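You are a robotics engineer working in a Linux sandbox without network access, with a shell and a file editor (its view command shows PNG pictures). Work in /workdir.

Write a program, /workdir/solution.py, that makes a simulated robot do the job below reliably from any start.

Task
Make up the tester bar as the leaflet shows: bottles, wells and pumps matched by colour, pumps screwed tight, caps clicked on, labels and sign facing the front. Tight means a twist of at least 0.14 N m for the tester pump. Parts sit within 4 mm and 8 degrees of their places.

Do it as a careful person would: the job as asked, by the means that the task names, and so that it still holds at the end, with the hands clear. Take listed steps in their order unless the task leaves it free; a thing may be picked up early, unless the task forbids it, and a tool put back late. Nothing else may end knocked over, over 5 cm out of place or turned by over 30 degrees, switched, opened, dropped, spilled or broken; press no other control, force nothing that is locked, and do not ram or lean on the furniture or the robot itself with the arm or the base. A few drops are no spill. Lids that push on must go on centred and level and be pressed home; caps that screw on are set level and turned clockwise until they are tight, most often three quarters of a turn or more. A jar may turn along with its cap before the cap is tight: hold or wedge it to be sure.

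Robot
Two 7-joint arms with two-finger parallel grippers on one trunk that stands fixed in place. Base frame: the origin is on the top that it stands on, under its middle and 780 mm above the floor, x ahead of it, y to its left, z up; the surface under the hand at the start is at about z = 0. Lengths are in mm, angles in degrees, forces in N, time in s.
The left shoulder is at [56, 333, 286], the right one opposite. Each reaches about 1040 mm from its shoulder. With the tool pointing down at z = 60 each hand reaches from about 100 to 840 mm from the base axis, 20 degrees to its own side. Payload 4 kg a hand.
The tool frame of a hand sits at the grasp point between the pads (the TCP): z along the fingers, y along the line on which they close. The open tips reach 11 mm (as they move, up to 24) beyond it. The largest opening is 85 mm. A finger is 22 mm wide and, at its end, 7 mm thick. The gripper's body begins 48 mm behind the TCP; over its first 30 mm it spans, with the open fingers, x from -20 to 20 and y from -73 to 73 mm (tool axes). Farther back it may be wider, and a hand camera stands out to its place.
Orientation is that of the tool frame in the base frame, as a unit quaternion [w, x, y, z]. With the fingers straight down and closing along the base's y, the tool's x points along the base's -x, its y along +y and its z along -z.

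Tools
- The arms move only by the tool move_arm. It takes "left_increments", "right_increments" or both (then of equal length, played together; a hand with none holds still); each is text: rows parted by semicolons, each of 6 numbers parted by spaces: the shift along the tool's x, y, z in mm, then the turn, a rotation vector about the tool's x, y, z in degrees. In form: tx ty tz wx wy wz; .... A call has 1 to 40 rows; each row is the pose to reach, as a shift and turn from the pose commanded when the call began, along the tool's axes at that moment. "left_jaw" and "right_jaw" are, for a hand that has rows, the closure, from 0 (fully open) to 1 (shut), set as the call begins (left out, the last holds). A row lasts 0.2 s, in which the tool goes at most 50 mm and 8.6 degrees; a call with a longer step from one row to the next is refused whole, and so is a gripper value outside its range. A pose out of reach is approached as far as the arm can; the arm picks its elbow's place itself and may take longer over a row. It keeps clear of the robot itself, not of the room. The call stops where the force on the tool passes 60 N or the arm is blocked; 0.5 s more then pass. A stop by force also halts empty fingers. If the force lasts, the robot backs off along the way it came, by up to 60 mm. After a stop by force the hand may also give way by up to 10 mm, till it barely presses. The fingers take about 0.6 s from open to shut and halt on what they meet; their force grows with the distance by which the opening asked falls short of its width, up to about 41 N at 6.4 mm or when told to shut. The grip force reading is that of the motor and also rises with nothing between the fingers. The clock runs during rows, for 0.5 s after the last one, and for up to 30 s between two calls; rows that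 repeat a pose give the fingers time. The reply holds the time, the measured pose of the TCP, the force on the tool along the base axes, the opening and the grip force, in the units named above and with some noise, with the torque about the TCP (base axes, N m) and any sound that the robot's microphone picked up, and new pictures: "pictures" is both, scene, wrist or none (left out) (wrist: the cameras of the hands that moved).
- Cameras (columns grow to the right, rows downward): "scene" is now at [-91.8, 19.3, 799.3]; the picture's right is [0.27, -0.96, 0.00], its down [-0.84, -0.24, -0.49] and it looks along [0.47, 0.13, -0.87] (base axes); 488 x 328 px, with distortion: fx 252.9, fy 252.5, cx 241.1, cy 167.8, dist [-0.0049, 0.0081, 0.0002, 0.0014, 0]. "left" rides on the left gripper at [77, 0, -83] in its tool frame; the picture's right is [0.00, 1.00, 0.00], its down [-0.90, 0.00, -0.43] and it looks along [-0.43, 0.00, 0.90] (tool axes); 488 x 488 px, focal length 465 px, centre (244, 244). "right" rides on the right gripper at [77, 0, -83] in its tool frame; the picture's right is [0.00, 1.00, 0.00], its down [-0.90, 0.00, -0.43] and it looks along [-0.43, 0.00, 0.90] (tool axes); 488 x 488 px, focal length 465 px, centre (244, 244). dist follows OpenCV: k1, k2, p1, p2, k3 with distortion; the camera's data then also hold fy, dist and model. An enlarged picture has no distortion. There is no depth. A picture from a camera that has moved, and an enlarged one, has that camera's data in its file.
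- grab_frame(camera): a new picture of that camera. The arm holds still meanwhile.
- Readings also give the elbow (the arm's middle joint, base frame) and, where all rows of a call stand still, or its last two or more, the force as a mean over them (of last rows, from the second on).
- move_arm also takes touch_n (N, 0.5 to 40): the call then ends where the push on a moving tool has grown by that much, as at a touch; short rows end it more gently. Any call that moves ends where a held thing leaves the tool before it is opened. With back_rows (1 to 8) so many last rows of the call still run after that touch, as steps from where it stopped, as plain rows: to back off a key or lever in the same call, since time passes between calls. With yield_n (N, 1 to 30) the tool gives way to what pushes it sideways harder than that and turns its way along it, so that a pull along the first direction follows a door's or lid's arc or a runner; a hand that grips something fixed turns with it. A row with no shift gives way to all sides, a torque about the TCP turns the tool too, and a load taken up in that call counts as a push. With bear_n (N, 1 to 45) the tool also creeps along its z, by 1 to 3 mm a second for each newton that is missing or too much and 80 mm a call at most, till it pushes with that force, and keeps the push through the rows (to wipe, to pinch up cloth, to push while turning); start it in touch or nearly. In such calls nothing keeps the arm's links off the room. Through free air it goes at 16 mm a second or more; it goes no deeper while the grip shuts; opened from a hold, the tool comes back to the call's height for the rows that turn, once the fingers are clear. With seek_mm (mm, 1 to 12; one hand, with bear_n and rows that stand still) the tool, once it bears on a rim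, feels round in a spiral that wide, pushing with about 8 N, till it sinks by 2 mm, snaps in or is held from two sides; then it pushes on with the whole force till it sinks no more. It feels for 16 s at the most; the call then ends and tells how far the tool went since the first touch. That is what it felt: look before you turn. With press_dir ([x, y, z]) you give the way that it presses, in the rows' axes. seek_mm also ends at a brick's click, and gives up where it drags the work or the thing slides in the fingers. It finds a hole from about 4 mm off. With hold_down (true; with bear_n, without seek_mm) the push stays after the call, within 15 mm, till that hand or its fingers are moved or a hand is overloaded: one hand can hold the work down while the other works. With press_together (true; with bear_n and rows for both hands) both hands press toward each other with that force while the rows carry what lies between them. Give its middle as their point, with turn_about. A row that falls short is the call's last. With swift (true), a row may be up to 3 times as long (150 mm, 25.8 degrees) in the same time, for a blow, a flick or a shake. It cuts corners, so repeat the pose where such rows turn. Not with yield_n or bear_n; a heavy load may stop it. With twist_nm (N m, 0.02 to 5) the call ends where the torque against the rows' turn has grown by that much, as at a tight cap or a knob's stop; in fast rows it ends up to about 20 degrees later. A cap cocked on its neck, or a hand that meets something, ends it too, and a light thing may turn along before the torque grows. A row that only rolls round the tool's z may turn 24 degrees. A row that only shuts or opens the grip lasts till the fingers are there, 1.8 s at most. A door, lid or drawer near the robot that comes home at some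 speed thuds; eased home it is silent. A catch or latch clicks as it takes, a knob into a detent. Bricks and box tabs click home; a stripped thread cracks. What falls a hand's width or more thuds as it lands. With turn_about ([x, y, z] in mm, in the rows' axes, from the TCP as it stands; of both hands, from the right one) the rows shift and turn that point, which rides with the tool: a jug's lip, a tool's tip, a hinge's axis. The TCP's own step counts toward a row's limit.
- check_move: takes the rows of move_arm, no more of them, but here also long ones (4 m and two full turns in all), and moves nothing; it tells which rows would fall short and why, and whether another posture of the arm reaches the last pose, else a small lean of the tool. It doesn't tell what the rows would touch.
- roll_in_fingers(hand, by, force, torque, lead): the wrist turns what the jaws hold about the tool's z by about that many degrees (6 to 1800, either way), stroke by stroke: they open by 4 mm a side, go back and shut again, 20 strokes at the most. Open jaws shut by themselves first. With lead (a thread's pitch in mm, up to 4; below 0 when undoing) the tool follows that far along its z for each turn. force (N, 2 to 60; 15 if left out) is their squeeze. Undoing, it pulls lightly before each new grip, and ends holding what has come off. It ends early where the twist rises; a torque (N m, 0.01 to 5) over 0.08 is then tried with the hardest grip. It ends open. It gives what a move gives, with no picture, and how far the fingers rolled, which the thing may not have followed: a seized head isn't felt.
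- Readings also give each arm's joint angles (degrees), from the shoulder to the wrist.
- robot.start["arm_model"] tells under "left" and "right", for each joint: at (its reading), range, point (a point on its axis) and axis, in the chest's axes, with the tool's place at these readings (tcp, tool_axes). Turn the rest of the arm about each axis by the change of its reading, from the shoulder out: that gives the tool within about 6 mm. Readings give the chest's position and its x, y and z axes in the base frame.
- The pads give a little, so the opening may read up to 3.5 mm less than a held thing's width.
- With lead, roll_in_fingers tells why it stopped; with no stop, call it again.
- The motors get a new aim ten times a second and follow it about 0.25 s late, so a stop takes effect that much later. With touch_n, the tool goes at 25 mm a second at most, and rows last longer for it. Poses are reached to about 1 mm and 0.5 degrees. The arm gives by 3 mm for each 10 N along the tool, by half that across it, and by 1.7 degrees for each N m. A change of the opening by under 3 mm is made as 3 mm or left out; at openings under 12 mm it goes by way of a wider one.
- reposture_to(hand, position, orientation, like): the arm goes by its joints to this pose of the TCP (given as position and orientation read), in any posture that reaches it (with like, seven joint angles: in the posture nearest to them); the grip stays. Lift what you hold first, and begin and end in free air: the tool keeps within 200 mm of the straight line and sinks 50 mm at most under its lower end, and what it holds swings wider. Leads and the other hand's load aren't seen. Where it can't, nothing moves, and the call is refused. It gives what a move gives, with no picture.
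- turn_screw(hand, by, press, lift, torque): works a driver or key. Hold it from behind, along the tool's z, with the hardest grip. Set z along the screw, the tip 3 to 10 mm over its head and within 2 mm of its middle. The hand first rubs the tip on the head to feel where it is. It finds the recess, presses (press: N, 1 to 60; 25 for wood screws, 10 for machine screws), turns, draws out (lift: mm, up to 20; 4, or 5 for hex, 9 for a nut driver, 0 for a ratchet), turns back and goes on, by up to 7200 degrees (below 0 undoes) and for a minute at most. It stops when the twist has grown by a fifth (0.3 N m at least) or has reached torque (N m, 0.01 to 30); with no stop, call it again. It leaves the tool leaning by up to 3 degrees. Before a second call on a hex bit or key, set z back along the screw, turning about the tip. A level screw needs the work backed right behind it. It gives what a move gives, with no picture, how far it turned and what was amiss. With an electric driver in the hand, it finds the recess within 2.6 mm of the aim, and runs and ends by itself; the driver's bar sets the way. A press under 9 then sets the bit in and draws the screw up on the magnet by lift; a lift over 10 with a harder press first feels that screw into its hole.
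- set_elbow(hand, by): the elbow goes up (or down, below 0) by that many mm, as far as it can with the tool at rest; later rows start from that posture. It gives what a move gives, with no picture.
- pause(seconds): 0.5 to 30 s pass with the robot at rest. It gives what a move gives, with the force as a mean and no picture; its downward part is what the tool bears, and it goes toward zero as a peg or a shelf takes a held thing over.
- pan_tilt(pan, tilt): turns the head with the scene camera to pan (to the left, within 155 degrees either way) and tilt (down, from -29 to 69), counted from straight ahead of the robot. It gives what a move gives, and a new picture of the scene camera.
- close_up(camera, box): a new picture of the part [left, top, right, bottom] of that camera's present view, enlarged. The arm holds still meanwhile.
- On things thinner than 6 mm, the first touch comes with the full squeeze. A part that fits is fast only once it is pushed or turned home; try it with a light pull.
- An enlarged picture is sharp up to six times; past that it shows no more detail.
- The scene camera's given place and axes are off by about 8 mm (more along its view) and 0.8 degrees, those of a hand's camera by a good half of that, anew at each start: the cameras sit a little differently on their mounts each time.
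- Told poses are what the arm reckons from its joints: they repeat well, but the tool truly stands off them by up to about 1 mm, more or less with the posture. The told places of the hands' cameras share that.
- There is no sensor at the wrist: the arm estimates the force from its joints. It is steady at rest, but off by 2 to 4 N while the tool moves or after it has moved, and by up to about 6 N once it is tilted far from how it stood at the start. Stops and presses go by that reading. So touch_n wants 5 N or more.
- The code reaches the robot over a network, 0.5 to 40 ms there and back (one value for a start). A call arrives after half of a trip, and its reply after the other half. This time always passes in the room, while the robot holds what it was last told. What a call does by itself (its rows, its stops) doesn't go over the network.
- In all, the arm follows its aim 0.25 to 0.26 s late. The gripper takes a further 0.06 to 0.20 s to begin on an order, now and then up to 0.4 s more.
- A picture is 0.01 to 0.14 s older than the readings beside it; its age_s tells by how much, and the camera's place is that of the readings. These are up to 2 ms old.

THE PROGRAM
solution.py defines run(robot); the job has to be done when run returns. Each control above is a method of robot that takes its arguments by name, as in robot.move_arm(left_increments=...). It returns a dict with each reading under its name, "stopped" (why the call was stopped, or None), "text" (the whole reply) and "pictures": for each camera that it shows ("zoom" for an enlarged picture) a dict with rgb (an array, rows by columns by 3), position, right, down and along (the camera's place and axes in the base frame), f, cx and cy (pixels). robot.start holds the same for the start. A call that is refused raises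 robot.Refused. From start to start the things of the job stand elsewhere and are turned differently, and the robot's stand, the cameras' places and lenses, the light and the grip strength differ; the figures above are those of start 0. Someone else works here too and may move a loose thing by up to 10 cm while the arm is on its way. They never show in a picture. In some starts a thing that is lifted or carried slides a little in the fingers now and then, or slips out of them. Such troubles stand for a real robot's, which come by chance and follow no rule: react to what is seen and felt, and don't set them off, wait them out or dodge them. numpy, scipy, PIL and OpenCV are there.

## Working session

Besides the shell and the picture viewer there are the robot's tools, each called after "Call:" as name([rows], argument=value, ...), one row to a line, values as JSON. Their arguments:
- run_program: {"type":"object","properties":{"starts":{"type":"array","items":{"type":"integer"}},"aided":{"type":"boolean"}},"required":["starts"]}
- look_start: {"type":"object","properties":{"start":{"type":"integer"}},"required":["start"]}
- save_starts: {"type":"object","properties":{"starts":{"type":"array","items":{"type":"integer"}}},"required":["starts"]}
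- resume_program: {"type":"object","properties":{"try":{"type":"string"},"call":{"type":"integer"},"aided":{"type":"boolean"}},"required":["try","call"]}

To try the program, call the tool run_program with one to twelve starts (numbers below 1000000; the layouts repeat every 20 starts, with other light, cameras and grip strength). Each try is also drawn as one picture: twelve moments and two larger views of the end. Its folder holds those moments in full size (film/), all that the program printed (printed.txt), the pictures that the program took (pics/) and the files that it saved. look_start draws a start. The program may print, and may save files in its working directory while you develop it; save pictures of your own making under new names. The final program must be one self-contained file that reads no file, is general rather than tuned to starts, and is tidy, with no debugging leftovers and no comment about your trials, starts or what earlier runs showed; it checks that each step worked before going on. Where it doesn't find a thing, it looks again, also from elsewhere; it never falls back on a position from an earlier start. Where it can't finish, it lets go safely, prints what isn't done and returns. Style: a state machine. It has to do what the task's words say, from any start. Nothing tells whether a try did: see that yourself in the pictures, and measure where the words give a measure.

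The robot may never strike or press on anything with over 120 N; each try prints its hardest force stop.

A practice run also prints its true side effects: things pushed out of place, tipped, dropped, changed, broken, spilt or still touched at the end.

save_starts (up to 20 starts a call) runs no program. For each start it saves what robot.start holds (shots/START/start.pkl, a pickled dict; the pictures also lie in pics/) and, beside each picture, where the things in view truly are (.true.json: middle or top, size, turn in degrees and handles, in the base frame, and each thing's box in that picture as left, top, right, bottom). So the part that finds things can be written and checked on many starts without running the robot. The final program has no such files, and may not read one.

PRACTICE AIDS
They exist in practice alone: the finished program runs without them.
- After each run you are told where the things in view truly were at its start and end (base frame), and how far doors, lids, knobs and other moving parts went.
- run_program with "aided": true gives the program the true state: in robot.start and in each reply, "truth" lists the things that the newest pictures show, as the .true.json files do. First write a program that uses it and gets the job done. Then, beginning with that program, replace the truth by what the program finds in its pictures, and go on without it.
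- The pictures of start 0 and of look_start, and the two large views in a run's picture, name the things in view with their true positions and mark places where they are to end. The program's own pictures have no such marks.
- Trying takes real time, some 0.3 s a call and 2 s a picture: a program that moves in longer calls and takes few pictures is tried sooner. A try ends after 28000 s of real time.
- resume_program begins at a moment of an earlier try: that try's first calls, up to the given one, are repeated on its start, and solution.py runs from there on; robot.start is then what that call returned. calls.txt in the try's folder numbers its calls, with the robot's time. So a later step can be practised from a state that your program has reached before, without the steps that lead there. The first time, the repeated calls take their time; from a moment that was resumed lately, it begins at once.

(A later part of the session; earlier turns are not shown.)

```bash
cd /workdir && sed -n 1,350p src/p7_job.py
```

```text
# ---------------------------------------------------------------- the job

class State(enum.Enum):
    START = enum.auto()
    SURVEY = enum.auto()
    CHOOSE = enum.auto()
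    PICK = enum.auto()
    CARRY = enum.auto()
    HAND_OVER = enum.auto()
    SEAT = enum.auto()
    RELEASE = enum.auto()
    SCREW = enum.auto()
    PRESS = enum.auto()
    CHECK = enum.auto()
    RECOVER = enum.auto()
    REVIEW = enum.auto()
    FINISH = enum.auto()
    END = enum.auto()


@dataclass(eq=False)
class Task:
    """One part to be put in its place on the bar; `well` is None for the sign."""
    kind: Kind
    well: int = None
    part: Part = None      # once it is in its place
    done: bool = False
    troubles: int = 0


BAR_SPOTS = ((290, 230), (290, 0), (290, 450), (430, 230), (290, -230))
PART_SPOTS = ((320, -210), (320, 550), (250, 30), (220, 290), (250, -450), (200, 750), (470, -50), (80, 100), (80, -130),
              (470, -400), (470, 700))
POKES = ((0, 0), (1, 0), (-1, 0), (0.5, 0.8), (-0.5, -0.8), (-0.5, 0.8), (0.5, -0.8), (2, 0), (-2, 0))
WIDE_POKES = ((3, 0), (-3, 0), (1.5, 0.8), (-1.5, -0.8), (-1.5, 0.8), (1.5, -0.8), (0, 1.7), (0, -1.7), (4, 0), (-4, 0))
MOST_TROUBLES = 8
TOUCH = 7.0
TIGHT_TWIST = 0.28


class Job:
    def __init__(self, robot):
        self.robot = robot
        self.arms = [Arm(robot, 'right'), Arm(robot, 'left')]
        self.arm = self.arms[1]
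        self.world = World(self.arms)
        self.bars = {}
        self.tasks = [Task(kind, well) for kind in STEPS[:3] for well in range(4)] + [Task(SIGNS)]
        self.task = self.part = self.plan = None
        self.holding = self.shaken = False
        self.failures, self.offsets, self.troubles, self.seatings = [], {}, 0, 0

    def run(self):
        state = State.START
        while state is not State.END:
            try:
                state = getattr(self, state.name.lower())()
            except (Trouble, self.robot.Refused) as trouble:
                print('%s: %s' % (state.name.lower(), trouble))
                self.troubles += 1
                state = State.END if state is State.FINISH else State.FINISH if self.troubles > 60 else State.RECOVER
        missing = [self.name(task) for task in self.tasks if not task.done]
        print('Not done: ' + ', '.join(missing) if missing else 'The tester bar is made up.')

    # ---- helpers

    def name(self, task):
        colours = self.world.colours
        return task.kind.name if task.well is None else '%s of the %s well' % (
            task.kind.name, colours[task.well] if colours else 'number %d' % (task.well + 1))

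    def planner(self, part=None):
        return Planner(self.world, self.arm, part, self.failures)

    def below(self, task):
        """The tasks at the same well that come before a task."""
        return [other for other in self.tasks[:self.tasks.index(task)] if other.well == task.well]

    def goal(self, task):
        bar = self.bars.get(self.arm, self.world.bar)
        if task.kind is SIGNS:
            return bar @ shift(SLOT_AHEAD)
        if task.kind is BOTTLES:
            return bar @ well_place(task.well)
        return shift(*self.below(task)[-1].part.pose[:2, 3], bar[2, 3] + task.kind.seat)

    def idle(self, arm):
        return self.arms[arm is self.arms[0]]

    def travel(self, goal, arm=None):
        """Moves a hand to a pose; with a load it goes slowly and stays low over the counter."""
        arm, world = arm or self.arm, self.world
        carried = self.part if self.holding and arm is self.arm else None
        obstacles = Obstacles(world.blocks(carried) + world.clutter + world.margins() + hand_blocks(self.idle(arm).pose))
        balls = hand_balls(arm.opening)
        if carried:
            load = carried.shape.balls
            balls = np.vstack([balls, np.c_[apply(inverse(self.plan.hold), load[:, :3]), load[:, 3] + 3]])
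            for ahead in (0,) if carried.kind is BOTTLES else (SLOT_AHEAD, 0):
                way = arm.low_way(goal, world.lane(arm.pose[:3, 3], goal[:3, 3], ahead), obstacles, balls)
                if way:
                    self.probe('way', ahead=ahead, top=round(max(pose[2, 3] for pose in way)))
                    arm.go(way[0], pace=25)
                    arm.go(*way, pace=25)
                    arm.go(goal, goal, pace=20)
                    return
        arm.travel(goal, obstacles, balls)

    def park(self, arm):
        if difference(arm.pose, arm.parking)[0] > 30:
            self.travel(arm.parking, arm)

    def use(self, arm):
        """One arm works at a time, while the other waits at its own side."""
        self.park(self.idle(arm))
        self.arm = arm

    def picture(self):
        self.arm.move(self.arm.pose, rest=0)
        return View(self.arm, self.robot.grab_frame(camera=self.arm.side)['pictures'][self.arm.side])

    def look_from(self, options):
        """A view from the best of (penalty, arm, pose)."""
        arm, pose = self.planner().best_pose(options, FULL_OPENING)
        self.use(arm)
        self.travel(pose)
        if arm.opening < 80:
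            arm.set_opening(FULL_OPENING)
        return self.picture()

    def look_at(self, point, distance, slope=0.0, sides=ALL_ROUND, arms=None):
        """A view of a point from one of some sides, which may be given with penalties."""
        options = []
        for arm, side, nearer in itertools.product(arms or self.arms, sides, (0, 50)):
            pose = arm.view_pose(point, side, distance - nearer, slope)
            angles = arm.angles_for(pose)
            if angles is not None:
                penalty = sides[side] if isinstance(sides, dict) else 0.0
                options.append((penalty + nearer / 5 + abs(angles - arm.angles).sum() / 100, arm, pose))
        if not options:
            raise Trouble('no camera gets there')
        return self.look_from(options)

    def look_twice(self, point, arms=None):
        first = self.look_at(point, 480, arms=arms)
        return first, self.look_at(point, 440, 20, arms=[self.arm])

    def calibrate(self):
        """Finds the bar with the working arm's camera, and from views of it how that camera sits on its hand."""
        arm, world = self.arm, self.world
        for spot in BAR_SPOTS if world.bar is None else [world.bar[:2, 3] + [20, 0]] * 2:
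            try:
                overview = self.look_at((*spot, 0), 530, arms=[arm])
            except Trouble:
                continue
            balance_white(overview)
            bar = find_bar(overview)
            if bar is not None:
                break
        else:
            raise Trouble('the tester bar is not in sight')
        world.bar = bar if world.bar is None else world.bar
        rim = shift(*apply(bar @ well_place(3), [0, 0, WELL_DEPTH]))
        outward = heading(rim[:2, 3] - arm.shoulder[:2])
        views = [overview]
        for side, lean, distance in ((90, 0, 80), (90, 25, 110), (-90, -25, 110), (-90, 0, 80)):
            options = [(abs(extra) / 5 + farther / 5, arm, rim @ downward(outward + side + extra, lean) @ shift(z=-distance - farther))
                       for extra in (0, -25, 25, -50, 50) for farther in (0, 30, 60, 100)]
            views.append(self.look_from(options))
        for search in (16, 5, 5, 0):
            bar = shift(*bar[:2, 3], WELL_FLOOR) @ turn(z=heading(bar[:2, 0]))
            bar = fit(WELL_PIECES, bar, (bar, (10, 10, 1, 0, 0, 3)), views, 1.5, search, calibrate=True)
        if min(merit(view, WELL, 'tinted', bar @ well_place(3)) for view in views) < PLAUSIBLE:
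            raise Trouble('the views of the bar disagree')
        world.bar = self.bars[arm] = bar
        world.colours = well_colours(overview, bar)
        return overview

    def search(self, parts):
        """Looks for parts where they were last seen, and then all over the counter, until they are found."""
        near = [part.middle[:2] for part in parts if part.pose is None and part.former is not None]
        spots = sorted(PART_SPOTS, key=lambda spot: np.linalg.norm(spot - near[0])) if near else PART_SPOTS
        for spot in near + list(spots):
            if all(part.pose is not None for part in parts):
                return
            try:
                views = self.look_twice((*spot, 20))
            except Trouble:
                continue
            self.recheck(views[0])
            missing = [part for part in self.world.parts if part.pose is None]
            self.world.identify([views])
            for part in missing:
                if part.pose is not None:
                    self.examine(part)

    def examine(self, part):
        """Looks closely from two more sides at a part that has turned up, for it may lean on something."""
        for _ in range(2):
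            taken = [heading(view.camera[:3, 3] - part.middle) for view in part.views[1:]]
            sides = {side: 20 - min(abs(wrap(side - other)) for other in taken) / 6 for side in ALL_ROUND}
            try:
                part.views.append(self.look_at(part.middle, 290, 26, sides))
            except Trouble:
                break
        for view in part.views:
            self.world.hide_nearer(view, part.middle, [part])
        self.world.refine(part, 5)
        self.world.allow_lean(part, (0, 20, -20))
        self.probe('examined', part=part)

    def relocate_bar(self):
        """The bar stands on a loose board: after a trouble, it may have been shifted with all that is on it."""
        world, bar = self.world, self.world.bar
        views = [self.look_at(bar[:3, 3], 450)]
        world.hide_known(views[0])
        for search in (14, 3):
            bar = fit(BAR_PIECES, bar, (bar, (8, 8, 0, 0, 0, 2)), views, 2.0, search)
        before, after = (np.mean([merit(views[0], shape, paint, pose @ place) for shape, paint, place in BAR_PIECES[:2]])
                         for pose in (self.bars[self.arm], bar))
        distance, angle = difference(self.bars[self.arm], bar)
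        self.probe('bar', before=round(before, 2), after=round(after, 2), distance=round(distance, 1), angle=round(angle, 2))
        if distance + 2 * angle > 4 and after > max(before + 0.1, PLAUSIBLE):
            moved = bar @ inverse(self.bars[self.arm])
            world.bar, self.bars = moved @ world.bar, {arm: moved @ pose for arm, pose in self.bars.items()}
            for part in world.known():
                part.pose, part.views = moved @ part.pose, []

    def recheck(self, view):
        """Brings the loose parts in a view up to date; tells which of them it has judged."""
        judged = [part for part in self.world.known() if part.loose and self.world.in_sight(part, view)]
        for part in judged:
            if not self.world.confirm(part, view):
                part.lose()
        return judged

    def orient(self, part):
        """Makes out a part's printed face or a cap's open end, looking at one side and, in doubt, at the other."""
        kind, evidence = part.kind, 0.0
        sides = [part.pose, part.pose @ kind.flips[0]] if kind.flips else []
        while sides and (abs(evidence) < 0.75 or kind is SIGNS):
            view = self.look_at_front(part, sides)
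            if view is None:
                break
            self.world.confirm(part, view)
            eye = apply(inverse(part.pose), view.camera[:3, 3]) - part.shape.middle
            facing = (-eye[2] if kind is CAPS else eye[0]) > 0
            pose = part.pose if facing else part.pose @ kind.flips[0]
            if kind is CAPS:
                near = self.enlarged(view, pose[:3, 3], 30)
                found = hollow_evidence(near, fit(part.pieces, pose, resting_slack(CAP, pose, 1, 0), [near], 1.0))
            else:
                found = print_evidence(view, part, pose)
            evidence += found if facing else -found
            sides = [side for side in sides if difference(side, pose)[1] > 90]
            if kind is SIGNS and found > 0:
                part.pose, evidence = pose if reads_upright(view, pose) else pose @ kind.flips[1], 1.0
                break
        if evidence < 0:
            part.pose = part.pose @ kind.flips[0]
        part.oriented = True

    def look_at_front(self, part, poses):
        """A view of the front that a part has in one of some poses, or None if no camera gets there."""
        fronts = [-pose[:3, 2] if part.kind is CAPS else pose[:3, 0] for pose in poses]
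        fronts = [front for front in fronts if front[2] > -0.5]
        around = {heading(front) + extra: abs(extra) / 4 for front in fronts for extra in range(-60, 61, 15)}
        distance, slope = (240, 36) if part.kind is CAPS else (330, 30)
        for share in (1.0, 0.6) if fronts else ():
            try:
                if fronts[0][2] > 0.5:
                    return self.look_at(part.middle, distance / share)
                return self.look_at(part.middle, distance, slope * share, around)
            except Trouble:
                continue
        return None

    def enlarged(self, view, point, half_width):
        pixel, half = view.project(point), half_width * view.scale(point)
        box = np.clip(np.r_[pixel - half, pixel + half], 0, view.rgb.shape[0]).astype(int).tolist()
        return View(self.arm, self.robot.close_up(camera=self.arm.side, box=box)['pictures']['zoom'])

    def in_fingers(self):
        return self.arm.opening > self.part.kind.shut_to + 2

    def must_hold(self):
        if not self.in_fingers():
            raise Trouble('the %s is not in the fingers' % self.part)

    def grip_in(self, view):
        """Corrects the hold by what a view shows of the part in the fingers. Tells whether it had slid."""
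        part, pads = self.part, view.tool @ shift(z=14)
        expected = view.tool @ inverse(self.plan.hold)
        view.cover([])

        def judged(slide, slack, reach):
            pose = fit(part.pieces, raised(expected, -slide), slack, [view], reach)
            return merit(view, part.shape, part.paint, pose), pose

        firm, near = judged(0, (pads, (0.5, 0.2, 0.4, 0.1, 0.3, 0.5)), 1.5)
        slack = (pads, (2, 0.2, 2, 0.1, 3 * (part.kind is PUMPS), 0)) if part.shape.round else (np.eye(4), (0, 0, 2, 0, 0, 0))
        loose, far = max((judged(slide, slack, 2.5) for slide in range(0, 30, 4)), key=lambda entry: entry[0])
        slid = loose > firm + (0.05 if self.seatings else 0.1)
        part.pose = far if slid else near if part.shape.round else expected
        self.probe('grip', expected=expected, seen=part.pose, view=view, firm=firm, loose=loose)
        self.plan.hold = inverse(part.pose) @ view.tool
        return slid

    def target_in(self, view):
        """Corrects the target by what a view shows of the place, beside the part in the fingers."""
        task, goal = self.task, self.goal(self.task)
        under = [other.part for other in self.below(task)]
        self.world.hide_nearer(view, goal[:3, 3], under)
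        if under:
            pieces = [(part.shape, part.paint, inverse(goal) @ part.pose) for part in under[-1:]]
        else:
            pieces = [(shape, paint, inverse(goal) @ self.bars[self.arm] @ place) for shape, paint, place in WELL_PIECES]
            pieces = pieces if task.kind is BOTTLES else [(SLOT, 'white', np.eye(4))]
        slack = (1.5, 1.5, 0, 0, 0, 0) if task.kind is not SIGNS else (0.5, 0.5, 0, 0, 0, 0)
        seen = fit(pieces, goal, (goal, slack), [view], 1.5, 0 if task.kind is SIGNS else 3)
        self.probe('target', goal=goal, seen=seen, view=view, pieces=pieces)
        if max(merit(view, shape, paint, seen @ place) for shape, paint, place in pieces) > PLAUSIBLE:
            self.plan.target[:3, 3] = seen[:3, 3]

    def probe(self, tag, **values):
        pass

    def let_go(self):
        arm = self.arm
        arm.set_opening(self.plan.grip.width + RELEASE_GAP)
        self.holding = False
        arm.move(raised(arm.pose, 15), pace=8)
        arm.move(arm.lifted_to(arm.pose, arm.pose[2, 3] + HOVER - 15), rest=1)

    def push(self, forces):
        """Presses down on a cap, each time harder, until it is heard to click."""
        for force in forces:
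            if not self.arm.snapped:
                reply = self.arm.move(raised(self.arm.pose, -5 - 0.35 * force), pace=2, touch_n=force)
                self.probe('push', reply=reply, force=force)

    def in_place(self, task, pose):
        distance, angle = difference(self.goal(task), pose)
        return distance < 5.5 and (slant(pose) if task.kind.shape.round else angle) < 6

    def adopt(self):
        """Counts the part as being in its place, and tells what is left to do with it."""
        self.task.part, self.part.loose = self.part, False
```

```bash
cd /workdir && sed -n 351,690p src/p7_job.py
```

```text
        if self.part.kind is PUMPS:
            return State.SCREW
        return State.PRESS if self.part.kind is CAPS and not self.arm.snapped else self.complete()

    def complete(self):
        self.task.done, self.arm.snapped = True, False
        print('%s: done' % self.name(self.task))
        return State.CHOOSE

    # ---- states

    def start(self):
        for arm in self.arms:
            arm.move(raised(arm.pose, max(380 - arm.pose[2, 3], 0)), opening=FULL_OPENING)
            angles = arm.angles_for(arm.pose)
            angles[6] = np.clip(angles[6], -150, 150)
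            arm.swing_to(arm.pose_at(angles))
        return State.SURVEY

    def survey(self):
        world, overviews, pairs = self.world, [], []
        for arm, spot in zip(self.arms, PART_SPOTS):
            self.use(arm)
            overviews.append(self.calibrate())
            pairs.append(self.look_twice((*spot, 20), [arm]))
        world.locate_leaflet(overviews + [view for pair in pairs for view in pair])
        world.identify(pairs)
        for view, _ in pairs:
            world.note_clutter(view)
        return State.CHOOSE

    def choose(self):
        """Takes up the leaflet's next step: looks over its parts afresh and picks the one that is easiest to get."""
        self.task = None
        if self.shaken:
            self.shaken = False
            self.relocate_bar()
        ready = [task for task in self.tasks if not task.done and task.troubles < MOST_TROUBLES
                 and all(other.done for other in self.below(task))]
        if not ready:
            return State.REVIEW
        tasks = [task for task in ready if task.kind is ready[0].kind]
        self.task = tasks[0]
        for task in tasks:
            if task.part:
                self.task, self.part = task, task.part
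                return State.SCREW if task.kind is PUMPS else State.PRESS
        pairs = [(task, part) for task in tasks for part in self.world.parts if part.kind is task.kind and part.loose
                 and (part.kind in (CAPS, SIGNS) or part.colour == self.world.colours[task.well])]
        parts = list(dict.fromkeys(part for _, part in pairs))
        unseen = [part for part in parts if part.pose is not None]
        while unseen:
            group = [part.middle for part in unseen if np.linalg.norm(part.middle - unseen[0].middle) < 160]
            judged = self.recheck(self.look_at(np.mean(group, 0), 380))
            unseen = [part for part in unseen[1:] if part not in judged]
        self.search(parts)
        for part in parts:
            if part.pose is not None and not part.oriented:
                self.orient(part)
        pairs = [(task, part) for task, part in pairs if part.pose is not None]
        for task, part in pairs:
            if self.in_place(task, part.pose):
                self.task, self.part = task, part
                return self.adopt()
        best = None
        for stops in range(3):
            for task, part in pairs:
                plan = self.planner(part).route(self.goal(task), stops) if part.kind is not CAPS or task is tasks[0] else None
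                if plan and (best is None or plan.cost < best.cost):
                    best, self.task, self.part = plan, task, part
            if best and best.cost < 50 * (stops + 1):
                break
        if best is None and pairs and self.task.kind is SIGNS:
            self.part = pairs[0][1]
            best = self.planner(self.part).handing_over()
        if best is None:
            for task in tasks:
                task.troubles += 2
            raise Trouble('no %s can be got for its place' % self.task.kind.name)
        self.plan = best
        return State.PICK

    def pick(self):
        part, plan = self.part, self.plan
        self.use(plan.arm)
        arm = self.arm
        self.failures.append((arm, part.pose @ plan.hold))
        self.travel(raised(part.pose @ plan.hold, HOVER))
        arm.set_opening(plan.grip.width + PICK_GAP)
        before = part.pose
        if not self.world.confirm(part, self.picture()) or difference(before, part.pose)[1] > 15:
            self.failures.pop()
            part.lose()
            raise Trouble('the %s is no longer where it was' % part)
        tool = part.pose @ plan.hold
        arm.move(raised(tool, HOVER - 10))
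        arm.move(raised(tool, 6), pace=5, touch_n=TOUCH)
        if arm.pose[2, 3] > tool[2, 3] + 9:
            raise Trouble('the hand met something on its way to the %s' % part)
        if plan.grip.endwise and part.kind is SIGNS:  # the tips feel for the surface, and skim it as they close
            arm.move(tool @ shift(z=6), pace=2, touch_n=TOUCH)
            arm.move(arm.pose @ shift(z=finger_reach(arm.opening) - finger_reach(plan.grip.width)), rest=1)
        else:
            arm.move(tool, pace=3, rest=1)
            arm.settle(tool)
        held = inverse(arm.pose) @ part.pose
        arm.set_opening(part.kind.shut_to, yield_n=12)
        self.probe('closed', moved=as_step(inverse(tool) @ arm.pose))
        if not plan.grip.width - 3.8 < arm.opening < plan.grip.width + 2.5:
            raise Trouble('the fingers did not close well on the %s' % part)
        plan.hold = inverse(shift(y=-apply(held, [0, plan.grip.along, plan.grip.height])[1]) @ held)
        self.holding, self.seatings, arm.snapped = True, 0, False
        self.failures.pop()
        arm.move(raised(arm.pose, 20), pace=5)
        self.must_hold()
        return State.CARRY

    def carry(self):
        """Brings the part over its target and looks at both, the pump a second time from closer."""
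        arm, plan, kind = self.arm, self.plan, self.part.kind
        if plan.taker:
            self.travel(plan.target @ plan.hold)
            self.must_hold()
            return State.HAND_OVER
        heights = [kind.entry * plan.final + 28] + [34.0] * (kind is PUMPS and plan.final)
        for height in heights:
            for _ in range(3):
                over = raised(plan.target @ plan.hold, height)
                if arm.leeway(over) < -2:
                    raise Trouble('the target is out of reach with this hold')
                if np.linalg.norm((arm.pose - over)[:2, 3]) > 20 or difference(arm.pose, over)[1] > 12:
                    self.travel(over)
                else:
                    arm.move(over, pace=6, rest=1, touch_n=TOUCH)
                self.must_hold()
                view = self.picture()
                slid = self.grip_in(view)
                if plan.final:
                    self.target_in(view)
                if not slid:
                    break
            aim = plan.target @ plan.hold
            arm.settle(raised(aim, arm.pose[2, 3] - aim[2, 3]))
        return State.SEAT

    def hand_over(self):
        """The other hand comes in along its fingers and takes the part; the first lets go and draws back."""
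        giver, taker, part = self.arm, self.plan.taker.arm, self.part
        part.pose = giver.pose @ inverse(self.plan.hold)
        tool = part.pose @ self.plan.taker.hold
        self.travel(tool @ shift(z=-HOVER - 15), taker)
        taker.set_opening(30)
        taker.move(tool, pace=5, touch_n=TOUCH)
        taken = difference(taker.pose, tool)[0] < 6 and taker.set_opening(0) and 2 < taker.opening < 7
        leaving = giver if taken else taker
        leaving.set_opening(leaving.opening + PICK_GAP)
        leaving.move(leaving.pose @ shift(z=-HOVER - 15), pace=10)
        if taken:
            self.arm, self.plan, part.oriented = taker, self.plan.taker, False
        self.park(leaving)
        if not taken:
            raise Trouble('the %s hand did not get hold of the %s' % (taker.side, part))
        return State.CARRY

    def seat(self):
        """Lowers the part until it touches; where it catches on a rim, tries again a little to the side."""
        arm, plan, kind = self.arm, self.plan, self.part.kind
        aim = plan.target @ plan.hold
        sideways = turn(z=heading(aim[:2, 1]) + 90)
        height = arm.pose[2, 3] - aim[2, 3]
        pokes = [np.array(poke) * kind.play for poke in POKES + WIDE_POKES * bool(self.seatings)]
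        pokes.sort(key=lambda poke: np.linalg.norm(poke - 0.7 * plan.final * self.offsets.get((arm, kind), 0)))
        self.seatings += 1
        for poke in pokes:
            goal = shift(*apply(sideways, [*poke, 0])) @ aim
            arm.settle(raised(goal, height))
            reply = arm.move(raised(goal, -25), pace=3, touch_n=TOUCH)
            self.must_hold()
            gap = arm.pose[2, 3] - aim[2, 3]
            self.probe('poke', poke=poke, gap=gap, reply=reply, goal=goal)
            if not plan.final:
                return State.RELEASE
            if gap < kind.leftover:
                self.offsets[arm, kind] = poke
                return State.RELEASE
            height = gap + 4
        if self.seatings >= (3 if kind is PUMPS else 2):
            raise Trouble('the %s does not go into its place' % self.part)
        arm.move(raised(arm.pose, 15), pace=8)
        return State.CARRY

    def release(self):
        arm, part, plan = self.arm, self.part, self.plan
        part.pose, part.views = shift(*(arm.pose @ inverse(plan.hold))[:2, 3] - plan.target[:2, 3]) @ plan.target, []
        if plan.final and part.kind is CAPS:
            self.push((20, 28))
        self.let_go()
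        return State.CHECK if plan.final else State.CHOOSE

    def check(self):
        """Looks whether the part stands in its place, once the fingers are off it; in doubt also from elsewhere."""
        task, part, placed = self.task, self.part, self.part.pose
        tips = (0, 16, -16) if part.kind is SIGNS else (0,)
        for slope in (None, 0, 25):
            view = self.picture() if slope is None else self.look_at(part.middle, 300, slope)
            self.world.hide_nearer(view, part.middle, [part] + [other.part for other in self.below(task)])
            frame, spreads = resting_slack(part.shape, placed, 2, 0)
            guesses = [fit(part.pieces, placed @ turn(y=tip), (frame, np.add(spreads, [0, 0, 0, 0, 2 * (part.kind is SIGNS), 0])),
                           [view], 2.0, 4.0) for tip in tips]
            quality, seen = max(((merit(view, part.shape, part.paint, guess), guess) for guess in guesses), key=lambda entry: entry[0])
            self.probe('check', seen=seen, view=view, quality=quality, distance=difference(self.goal(task), seen)[0], angle=difference(self.goal(task), seen)[1])
            if quality > PLAUSIBLE and self.in_place(task, seen):
                part.pose = seen
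                return self.adopt()
        if quality > PLAUSIBLE:
            part.pose = seen
        else:
            part.lose()
        raise Trouble('the %s is not in its place' % part)

    def screw(self):
        """Turns the pump clockwise, stroke by stroke, until the twist that it holds is well over the one asked for."""
        task, part = self.task, self.part
        seated = shift(*part.pose[:2, 3], self.goal(task)[2, 3])
        self.plan, stroke = self.planner(part).screwing(seated)
        arm, hold, width = self.plan.arm, self.plan.hold, self.plan.grip.width
        self.use(arm)
        self.failures.append((arm, seated @ hold))
        self.travel(raised(seated @ hold, HOVER))
        arm.set_opening(width + PICK_GAP)
        view = self.picture()
        view.cover([])
        part.pose = fit(part.pieces, part.pose, resting_slack(PUMP, part.pose, 2, 0), [view], 2.0, 4.0)
        seated[:2, 3] = part.pose[:2, 3]

        def tool_at(angle, turned):
            return raised(seated @ turn(z=-angle) @ hold, -min(THREAD_PITCH * turned / 360, THREAD_TRAVEL))

        turned = 360 * (seated[2, 3] - part.pose[2, 3]) / THREAD_PITCH
        arm.move(raised(tool_at(0, turned), 6), pace=5, touch_n=TOUCH)
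        if arm.pose[2, 3] > tool_at(0, turned)[2, 3] + 9:
            raise Trouble('the hand met something on its way to the %s' % part)
        for _ in range(int(1320 / stroke)):
            arm.move(tool_at(0, turned), rest=1)
            arm.settle(tool_at(0, turned))
            arm.set_opening(0)
            self.must_hold()
            start = arm.pose
            reply = arm.play([tool_at(angle, turned + angle) for angle in np.arange(6, stroke + 1, 6)], twist_nm=TIGHT_TWIST)
            tight = False
            if reply['stopped']:
                self.probe('stroke', reply=reply, turned=turned + difference(start, arm.pose)[1], twist=arm.torque[2])
                axis = shift(*seated[:3, 3])
                reply = arm.play([axis @ turn(z=-angle) @ inverse(axis) @ arm.pose for angle in np.arange(1, 11)], twist_nm=TIGHT_TWIST)
                tight = bool(reply['stopped'])
                self.probe('text', text=reply['stopped'])
            angle = difference(start, arm.pose)[1]
            turned += angle
            part.pose = raised(seated, -min(THREAD_PITCH * turned / 360, THREAD_TRAVEL))
            arm.set_opening(width + RELEASE_GAP)
            self.probe('stroke', reply=reply, turned=turned, twist=arm.torque[2])
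            if tight and turned > 270:
                self.let_go()
                self.failures.pop()
                part.pose = raised(seated, -THREAD_TRAVEL)
                return self.complete()
            arm.play([tool_at(back, turned) for back in np.linspace(angle, 0, 2 + int(angle / 8))[1:]])
        raise Trouble('the %s does not get tight' % part)

    def press(self):
        """Presses a cap home with the shut fingertips."""
        task, part = self.task, self.part
        top = shift(*part.pose[:2, 3], self.goal(task)[2, 3] + 34)
        options = [(0.4 * abs(lean), arm, top @ downward(side, lean) @ shift(-9 * np.sign(lean), 0, -finger_reach(0)))
                   for arm in self.arms for side in ALL_ROUND for lean in (0, 10, -10, 20, -20)]
        arm, tool = self.planner(part).best_pose(options, 0.0)
        self.use(arm)
        self.travel(raised(tool, 25))
        arm.set_opening(0)
        arm.move(raised(tool, -4), pace=3, touch_n=TOUCH)
        arm.snapped = False
        self.push((30, 40))
        arm.move(raised(tool, 40), pace=10)
        if not arm.snapped:
            raise Trouble('the cap does not click on')
        return self.complete()

    def recover(self):
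        """Frees the hand after a trouble: a part still in it is set down, one that has gone is sought again."""
        arm, part = self.arm, self.part
        if self.task:
            self.task.troubles += 1
            self.shaken = True
        if self.holding:
            arm.set_opening(part.kind.shut_to)
            self.holding = self.in_fingers()
            part.pose = arm.pose @ inverse(self.plan.hold)
            if self.holding:
                self.put_down()
            else:
                part.lose()
        if arm.opening < 60:
            arm.set_opening(arm.opening + 12)
        arm.move(arm.lifted_to(arm.pose, arm.pose[2, 3] + HOVER), pace=12)
        return State.CHOOSE if len(self.bars) == 2 else State.SURVEY if self.troubles < 3 else State.FINISH

    def put_down(self):
        """Sets the part in the fingers down on the free mat, as it hangs."""
        arm, part, plan = self.arm, self.part, self.plan
        part.pose = arm.pose @ inverse(plan.hold)
        planner = self.planner(part)
        places = [(difference(pose, part.pose)[1] / 10, pose) for place in planner.resting_places() for pose in planner.spun(place)]
        _, place = planner.placing(plan, places, HOVER)
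        if place is not None:
            self.travel(raised(place @ plan.hold, 35))
            arm.move(raised(place @ plan.hold, -10), pace=4, touch_n=TOUCH)
        part.pose = arm.pose @ inverse(plan.hold)
        self.let_go()
        part.lose()

    def review(self):
        return State.FINISH

    def finish(self):
        if self.holding:
            self.put_down()
        for arm in (self.arm, self.idle(self.arm)):
            self.park(arm)
        return State.END


def run(robot):
    Job(robot).run()
```

```bash
cd /workdir && cat dev/wrap.py dev/drop.py dev/pairs.py dev/fake.py dev/p6.py dev/ed.py; ls runs/021_start0 | head -30
```

```text
# ======== development wrapper
import pickle, time, traceback, re
np.set_printoptions(suppress=True, precision=1, linewidth=200)
LOG = open('log.txt', 'w')
T0 = time.process_time()
JOB_ = []
def log(*a):
    print(*a, file=LOG, flush=True)
class Spy:
    def __init__(s, robot):
        s._r = robot; s.start = robot.start; s.Refused = robot.Refused; s.n = 0; s.clock = 0; s.truth = []; s.pics = 0
    def __getattr__(s, name):
        f = getattr(s._r, name)
        def g(**k):
            try: r = f(**k)
            except s._r.Refused as e:
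                log('   REFUSED', name, str(e)[:150]); raise
            s.n += 1; s.clock = r.get('clock', s.clock)
            if r.get('pictures'): s.truth = r.get('truth', []); s.pics += 1; s.last_pic = list(r['pictures'].values())[0]
            st = r.get('stopped'); h = re.search(r'heard[^\n]*', r['text'])
            if (st and 'touch_n' not in k and 'twist_nm' not in k) or h: log('   #%d' % s.n, name, 'STOP' if st else '', str(st or '')[:70] if 'touch_n' not in k else '', h.group(0)[:60] if h else '', 'L', r['left_position'], 'R', r['right_position']) if st and 'snap' not in r['text'] else log('   #%d' % s.n, h.group(0)[:60] if h else '')
            return r
        return g
def shot(job, tag, view, things):
    im = np.clip(view.rgb * 1.15, 0, 255).astype(np.uint8)[:, :, ::-1].copy()
    for sh, c, p in things:
        for u in Outline(view, sh, c, p).pixels - .5: cv2.circle(im, (int(u[0] * 16), int(u[1] * 16)), 8, (255, 0, 255), -1, cv2.LINE_AA, 4)
    cv2.imwrite('d%04d_%s.jpg' % (job.robot.n, tag), im)
def keep(job, tag, view, **more):
    a = view.arm
    with open('data.pkl', 'ab') as f:
        pickle.dump(dict(tag=tag, n=job.robot.n, png=cv2.imencode('.png', job.robot.last_pic['rgb'])[1], pic={k: x for k, x in job.robot.last_pic.items() if k != 'rgb'}, side=a.side,
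                         pose=view.tool, opening=a.opening, mount=a.mount.copy(), white=a.white.copy(), truth=job.robot.truth, **more), f)
NAMES = dict(bottle='tester bottle', pump='tester pump', cap='dust cap', sign='tester sign')
def true_of(job, p, pose, frame):
    mid = apply(pose, [0, 0, dict(bottle=58, pump=-19.2, cap=17, sign=21)[p.kind.name]])
    ts = [t for t in job.robot.truth or [] if t['name'] == NAMES[p.kind.name]]
    if not ts: return ''
    t = min(ts, key=lambda t: np.linalg.norm(t['centre'] - mid))
    return 'TRUE %s tilt %s' % ((t['centre'] - mid) @ frame[:3, :3], t['tilt'])
def probe(self, tag, **v):
    a, p = self.arm, self.part; pre = '  #%d %s' % (self.robot.n, tag)
    if tag == 'grip':
        pads = v['view'].tool @ shift(z=14)
        log(pre, as_step(inverse(pads) @ v['seen'] @ inverse(v['expected']) @ pads), 'm %.2f>%.2f' % (v['firm'], v['loose']), 'open', a.opening, true_of(self, p, v['expected'], pads))
        keep(self, tag, v['view'], kind=p.kind.name, colour=p.colour, expected=v['expected'], seen=v['seen'], goal=self.plan.target.copy(), final=self.plan.final)
    elif tag == 'target':
        log(pre, v['seen'][:2, 3] - v['goal'][:2, 3], 'm %.2f' % max(merit(v['view'], s, c, v['seen'] @ q) for s, c, q in v['pieces']))
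        h = v['view'].hidden; v['view'].hidden = v['view'].fingers
        shot(self, tag, v['view'], [(s, c, v['seen'] @ q) for s, c, q in v['pieces']] + [(p.shape, p.paint, p.pose)])
    elif tag == 'poke': log(pre, v['poke'], 'gap %.1f' % v['gap'], 'lat', a.pose[:2, 3] - v['goal'][:2, 3], 'F', a.force, 'touch' if v['reply']['stopped'] else 'NO TOUCH')
    elif tag == 'push': log(pre, 'z %.1f' % (a.pose @ inverse(self.plan.hold))[2, 3], v['force'], 'F', a.force, a.snapped)
    elif tag == 'closed': log(pre, 'open', a.opening, 'F', a.force, v['moved'])
    elif tag == 'examined':
        q = v['part']; log(pre, q, q.middle, 'slant %.0f' % slant(q.pose), 'm', [round(merit(w, q.shape, q.paint, q.pose), 2) for w in q.views], true_of(self, q, q.pose, np.eye(4)))
        with open('exam.pkl', 'ab') as f: pickle.dump(dict(n=self.robot.n, views=[w.raw for w in q.views], truth=self.robot.truth, pose=q.pose, kind=q.kind.name, colour=q.colour), f)
    elif tag == 'check':
        log(pre, 'm %.2f d %.1f a %.1f' % (v['quality'], v['distance'], v['angle'])); shot(self, tag, v['view'], [(p.shape, p.paint, v['seen'])])
    elif tag == 'stroke': log(pre, '%.0f tw %.2f' % (v['turned'], v['twist']), 'F', np.array(v['reply'][a.side + '_contact_force']), 'STOP' if v['reply']['stopped'] else '')
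    elif tag != 'text': log(pre, *v.values())
Job.probe = probe
def traced(name):
    f = getattr(Job, name)
    def g(self):
        extra = ''
        if name == 'pick':
            P = self.plan; t = self.part.pose @ P.hold; u = P.target @ P.hold
            extra = '%s %s at %s slant %.0f w%.2f cost %.0f lean %.0f/%.0f side %.0f/%.0f %s well %s' % (P.arm.side, self.part, self.part.middle, slant(self.part.pose), P.grip.width + P.grip.height / 100, P.cost, 180 - slant(t), 180 - slant(u), heading(t[:2, 0]), heading(u[:2, 0]), 'final' if P.final else 'STAGE', self.task.well)
        if name in ('pick', 'hand_over', 'recover', 'screw', 'press', 'survey', 'review', 'finish'): log('#%d t=%.0f cpu=%.0f %s %s' % (self.robot.n, self.robot.clock, time.process_time() - T0, name.upper(), extra))
        try: r = f(self)
        except Trouble as e:
            log('TROUBLE #%d' % self.robot.n, name, e); raise
        if name == 'survey':
            for arm in self.arms: log(' ', arm.side, 'mount', arm.mount, 'bar', self.bars[arm][:3, 3], '%.1f' % heading(self.bars[arm][:2, 0]))
            log(' ', self.world.colours, 'leaflet', None if self.world.leaflet is None else apply(self.world.leaflet, [-97, 0, 0]), 'clutter', [(inverse(b[0])[:2, 3].round().tolist(), np.round(b[1][:2]).tolist()) for b in self.world.clutter])
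            log(' ', ' | '.join('%s %s' % (q, None if q.pose is None else q.middle) for q in self.world.parts))
        return r
    setattr(Job, name, g)
for s_ in State:
    if s_ is not State.END: traced(s_.name.lower())
def spy_on(name):
    f = globals()[name]
    def g(*a):
        r = f(*a); log('  ', name, '%.2f' % r)
        if name == 'hollow_evidence': cv2.imwrite('h%d_%.2f.jpg' % (time.process_time() * 10, r), a[0].rgb[:, :, ::-1].astype(np.uint8))
        return r
    globals()[name] = g
spy_on('print_evidence'); spy_on('hollow_evidence')
def print(*a, file=None, **k):
    __builtins__['print'](*a, file=LOG, flush=True) if isinstance(__builtins__, dict) else __builtins__.print(*a, file=LOG, flush=True)
def run(robot):
    job = Job(Spy(robot)); JOB_.append(job)
    try: job.run()
    except Exception:
        log(traceback.format_exc()); raise
    log('END calls %d pics %d t=%.0f' % (job.robot.n, job.robot.pics, job.robot.clock), [job.name(t) for t in job.tasks if not t.done])
_ident = World.identify
def ident(self, pairs):
    missing = [p for p in self.parts if p.pose is None and p.former is not None]
    _ident(self, pairs)
    for p in missing:
        ts = [t for t in JOB_[0].robot.truth or [] if t['name'] == NAMES[p.kind.name]]
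        others = [q for q in self.known(p) if q.kind is p.kind]
        ts = [t for t in ts if all(np.linalg.norm(np.array(t['centre'][:2]) - q.middle[:2]) > 9 for q in others)]
        mid = None if p.pose is None else apply(p.pose, [0, 0, dict(bottle=58, pump=-19.2, cap=17, sign=21)[p.kind.name]])
        log('  #%d IDENT' % JOB_[0].robot.n, p, mid, '' if p.pose is None else 'slant %.0f m %.2f' % (slant(p.pose), np.mean([merit(v, p.shape, p.paint, p.pose) for v in p.views])), 'TRUE', [(t['centre'], t['tilt']) for t in ts])
    if missing:
        with open('pairs.pkl', 'ab') as f:
            pickle.dump(dict(n=JOB_[0].robot.n, views=[v.raw for v in pairs[0]], truth=JOB_[0].robot.truth, bar=self.bar, leaflet=self.leaflet, missing=[self.parts.index(p) for p in missing],
                             parts=[(q.pose, q.former, q.loose) for q in self.parts], rack=self.fixtures, clutter=self.clutter), f)
World.identify = ident
_vinit = View.__init__
def vinit(self, arm, picture):
    _vinit(self, arm, picture)
    self.raw = dict(png=cv2.imencode('.png', picture['rgb'])[1], pic={k: x for k, x in picture.items() if k != 'rgb'}, side=arm.side, pose=arm.pose, opening=arm.opening, mount=arm.mount.copy(), white=arm.white.copy())
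View.__init__ = vinit

# ======== forced drops
class Drop: armed = None
RNG = None
_play, _swing, _pick, _identify, _init = Arm.play, Arm.swing_to, Job.pick, World.identify, Job.__init__
def init(self, robot):
    global RNG, JOB
    _init(self, robot); JOB = self
    RNG = np.random.default_rng(SEED + int(np.asarray(robot.start['pictures']['scene']['rgb'], np.int64).sum() % 100000))
    if ONLY: self.tasks = [t for t in self.tasks if (t.kind.name, t.well) in ONLY]
Job.__init__ = init
def pick(self):
    Drop.armed = None
    r = _pick(self); name = self.part.kind.name
    if DROPS.get(name, 0) > 0 and slant(self.part.pose) < 5 and RNG.random() < CHANCE:
        far = np.linalg.norm((self.plan.target @ self.plan.hold - self.arm.pose)[:2, 3])
        Drop.armed = (self.arm.pose[:2, 3].copy(), RNG.uniform(0.02, 0.95) * far, name)
    return r
Job.pick = pick
def let_fall(arm, rows):
    DROPS[Drop.armed[2]] -= 1; Drop.armed = None
    log('  FORCED DROP', JOB.part, 'foot at', (arm.pose @ inverse(JOB.plan.hold))[:3, 3])
    _play(arm, rows or [arm.pose] * 4, arm.opening + 9)
    raise Trouble('dropped')
def play(self, poses, opening=None, **k):
    if Drop.armed and JOB.holding and not k and opening is None:
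        hit = [i for i, p in enumerate(poses) if np.linalg.norm(p[:2, 3] - Drop.armed[0]) > Drop.armed[1]]
        if hit:
            if hit[0] > 1: _play(self, poses[:hit[0] - 1])
            let_fall(self, poses[max(hit[0] - 1, 0):hit[0] + 2])
    return _play(self, poses, opening, **k)
def swing(self, pose):
    if Drop.armed and JOB.holding and np.linalg.norm(pose[:2, 3] - Drop.armed[0]) > Drop.armed[1]:
        for p in self.way_through([self.pose, pose], 3)[1:]:
            _play(self, rows_between(self.pose, p, 40))
            if np.linalg.norm(p[:2, 3] - Drop.armed[0]) > Drop.armed[1]: break
        let_fall(self, None)
    return _swing(self, pose)
Arm.play, Arm.swing_to = play, swing
exec(open('/workdir/dev/pics.py').read())
def pairs_of(run):
    out=[]
    with open('/workdir/runs/%s/pairs.pkl'%run,'rb') as f:
        while True:
            try: out.append(pickle.load(f))
            except EOFError: return out
def restore(r):
    job=Job(Fake(0)); w=job.world; w.bar,w.leaflet,w.fixtures,w.clutter=r['bar'],r['leaflet'],r['rack'],r['clutter']; w.colours=list(COLOURS)
    for p,(pose,former,loose) in zip(w.parts,r['parts']): p.pose,p.former,p.loose=pose,former,loose
    for k,t in enumerate(job.tasks):
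        if t.well is not None:
            t.part=next((p for p in w.parts if p.kind is t.kind and not p.loose and np.linalg.norm((p.pose-w.bar@well_place(t.well))[:2,3])<9),None)
    return job,[view_of(v) for v in r['views']]
import sys, glob, pickle, json, time
import numpy as np
np.set_printoptions(suppress=True, precision=1, linewidth=200)
src = ''.join(open(f).read() for f in sorted(glob.glob('/workdir/src/p*.py')))
exec(compile(src, 'sol', 'exec'))
class Fake:
    class Refused(Exception): pass
    def __init__(s, n): s.start = pickle.load(open('/workdir/shots/%d/start.pkl' % n, 'rb'))
def made(n, dx=0, dy=0, upto=3):
    job = Job(Fake(n)); w = job.world
    w.bar = shift(260 + dx, 270 + dy, 24) @ turn(z=180); w.colours = list(COLOURS)
    w.leaflet = shift(420 - 97 + dx, 255 + dy, 0) @ turn(z=180)
    for k, kind in enumerate(STEPS[:upto]):
        for i in range(4):
            p = w.parts[4 * k + i]; p.pose = w.bar @ well_place(i) @ shift(z=[0, 102, 119][k]); p.loose = False
            job.tasks[4 * k + i].part = p; job.tasks[4 * k + i].done = True
    return job
exec(open('/workdir/dev/fake.py').read())
def kit(job, dx, dy):
    w = job.world
    for p, (x, y, yaw) in zip(w.parts[:4], ((335, 615, -82), (413, 610, -104), (340, 525, -70), (415, 522, -96))):
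        if p.loose: p.pose = shift(x + dx, y + dy, 8) @ turn(z=yaw - 90)
    for p, (x, y) in zip(w.parts[4:8], ((440, -171), (370, -171), (440, -241), (370, -241))):
        w.fixtures.append(block(shift(x + dx, y + dy), 0, RACK, 38, 38))
        if p.loose: p.pose = shift(x + dx, y + dy, RACK)
    for p, (x, y) in zip(w.parts[8:12], ((217, -168), (217, -240), (281, -168), (281, -240))):
        if p.loose: p.pose = shift(x + dx, y + dy, 8)
    w.parts[12].pose = shift(245 + dx, 575 + dy, 8) @ turn(z=180)
def way_of(job, part, plan):
    arm = plan.arm; w = job.world; arm.pose = raised(part.pose @ plan.hold, 20)
    goal = raised(plan.target @ plan.hold, part.kind.entry * plan.final + 28)
    ob = Obstacles(w.blocks(part) + w.margins()); load = part.shape.balls
    balls = np.vstack([hand_balls(plan.grip.width), np.c_[apply(inverse(plan.hold), load[:, :3]), load[:, 3] + 3]])
    for ahead in (0,) if part.kind is BOTTLES else (55, 0):
        way = arm.low_way(goal, w.lane(arm.pose[:3, 3], goal[:3, 3], ahead), ob, balls)
        if way: return 'a%d ' % ahead + ' '.join('%.0f' % (p @ inverse(plan.hold))[2, 3] for p in way[::4])
if __name__ == '__main__':
  for dx, dy in ((0, 0), (-50, 0), (-50, -50))[int(sys.argv[1]):int(sys.argv[2])]:
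    job = made(0, dx, dy, 0); kit(job, dx, dy); w = job.world; print(dx, dy)
    while not all(t.done for t in job.tasks):
        t0 = time.time(); kind = [t for t in job.tasks if not t.done][0].kind; best = None
        pairs = [(t, w.parts[k]) for k, t in enumerate(job.tasks) if t.kind is kind and not t.done]
        for stops in range(3):
            for t, p in pairs:
                plan = job.planner(p).route(job.goal(t), stops)
                if plan and (best is None or plan.cost < best[0].cost): best = plan, t, p
            if best and best[0].cost < 50 * (stops + 1): break
        plan, t, p = best; job.arm = plan.arm
        print(' ', p, plan.arm.side[0], 'h%d' % plan.grip.height, 'c%.0f' % plan.cost, 'lean %.0f' % (180 - slant(plan.target @ plan.hold)), '' if plan.final else 'STAGE', way_of(job, p, plan), end=' ')
        p.pose = plan.target
        if plan.final:
            t.done, t.part, p.loose = True, p, False
            if kind is PUMPS: sp, st = job.planner(p).screwing(p.pose); job.arm = sp.arm; print('screw', sp.arm.side[0], st, 'c%.0f' % sp.cost, end=' '); p.pose = raised(p.pose, -5)
        print('%.0fs' % (time.time() - t0))
def sub(path, old, new):
    path = '/workdir/' + path
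    s = open(path).read(); assert s.count(old) == 1, (path, old[:80], s.count(old)); open(path, 'w').write(s.replace(old, new))
def between(path, start, end, new):
    path = '/workdir/' + path
    s = open(path).read(); assert s.count(start) == 1, (path, start, s.count(start))
    i = s.index(start); j = s.index(end, i + 1); open(path, 'w').write(s[:i] + new + s[j:])
calls.txt
d0166_target.jpg
d0178_check.jpg
d0203_target.jpg
d0215_check.jpg
d0347_target.jpg
d0350_target.jpg
d0356_target.jpg
d0368_check.jpg
d0725_target.jpg
d0738_check.jpg
d0825_target.jpg
d0837_check.jpg
data.pkl
exam.pkl
film
film.png
h386_-0.90.jpg
h388_-0.93.jpg
h390_-0.89.jpg
h392_-0.89.jpg
h420_-0.94.jpg
log.txt
pairs.pkl
pics
printed.txt
solution.py
```

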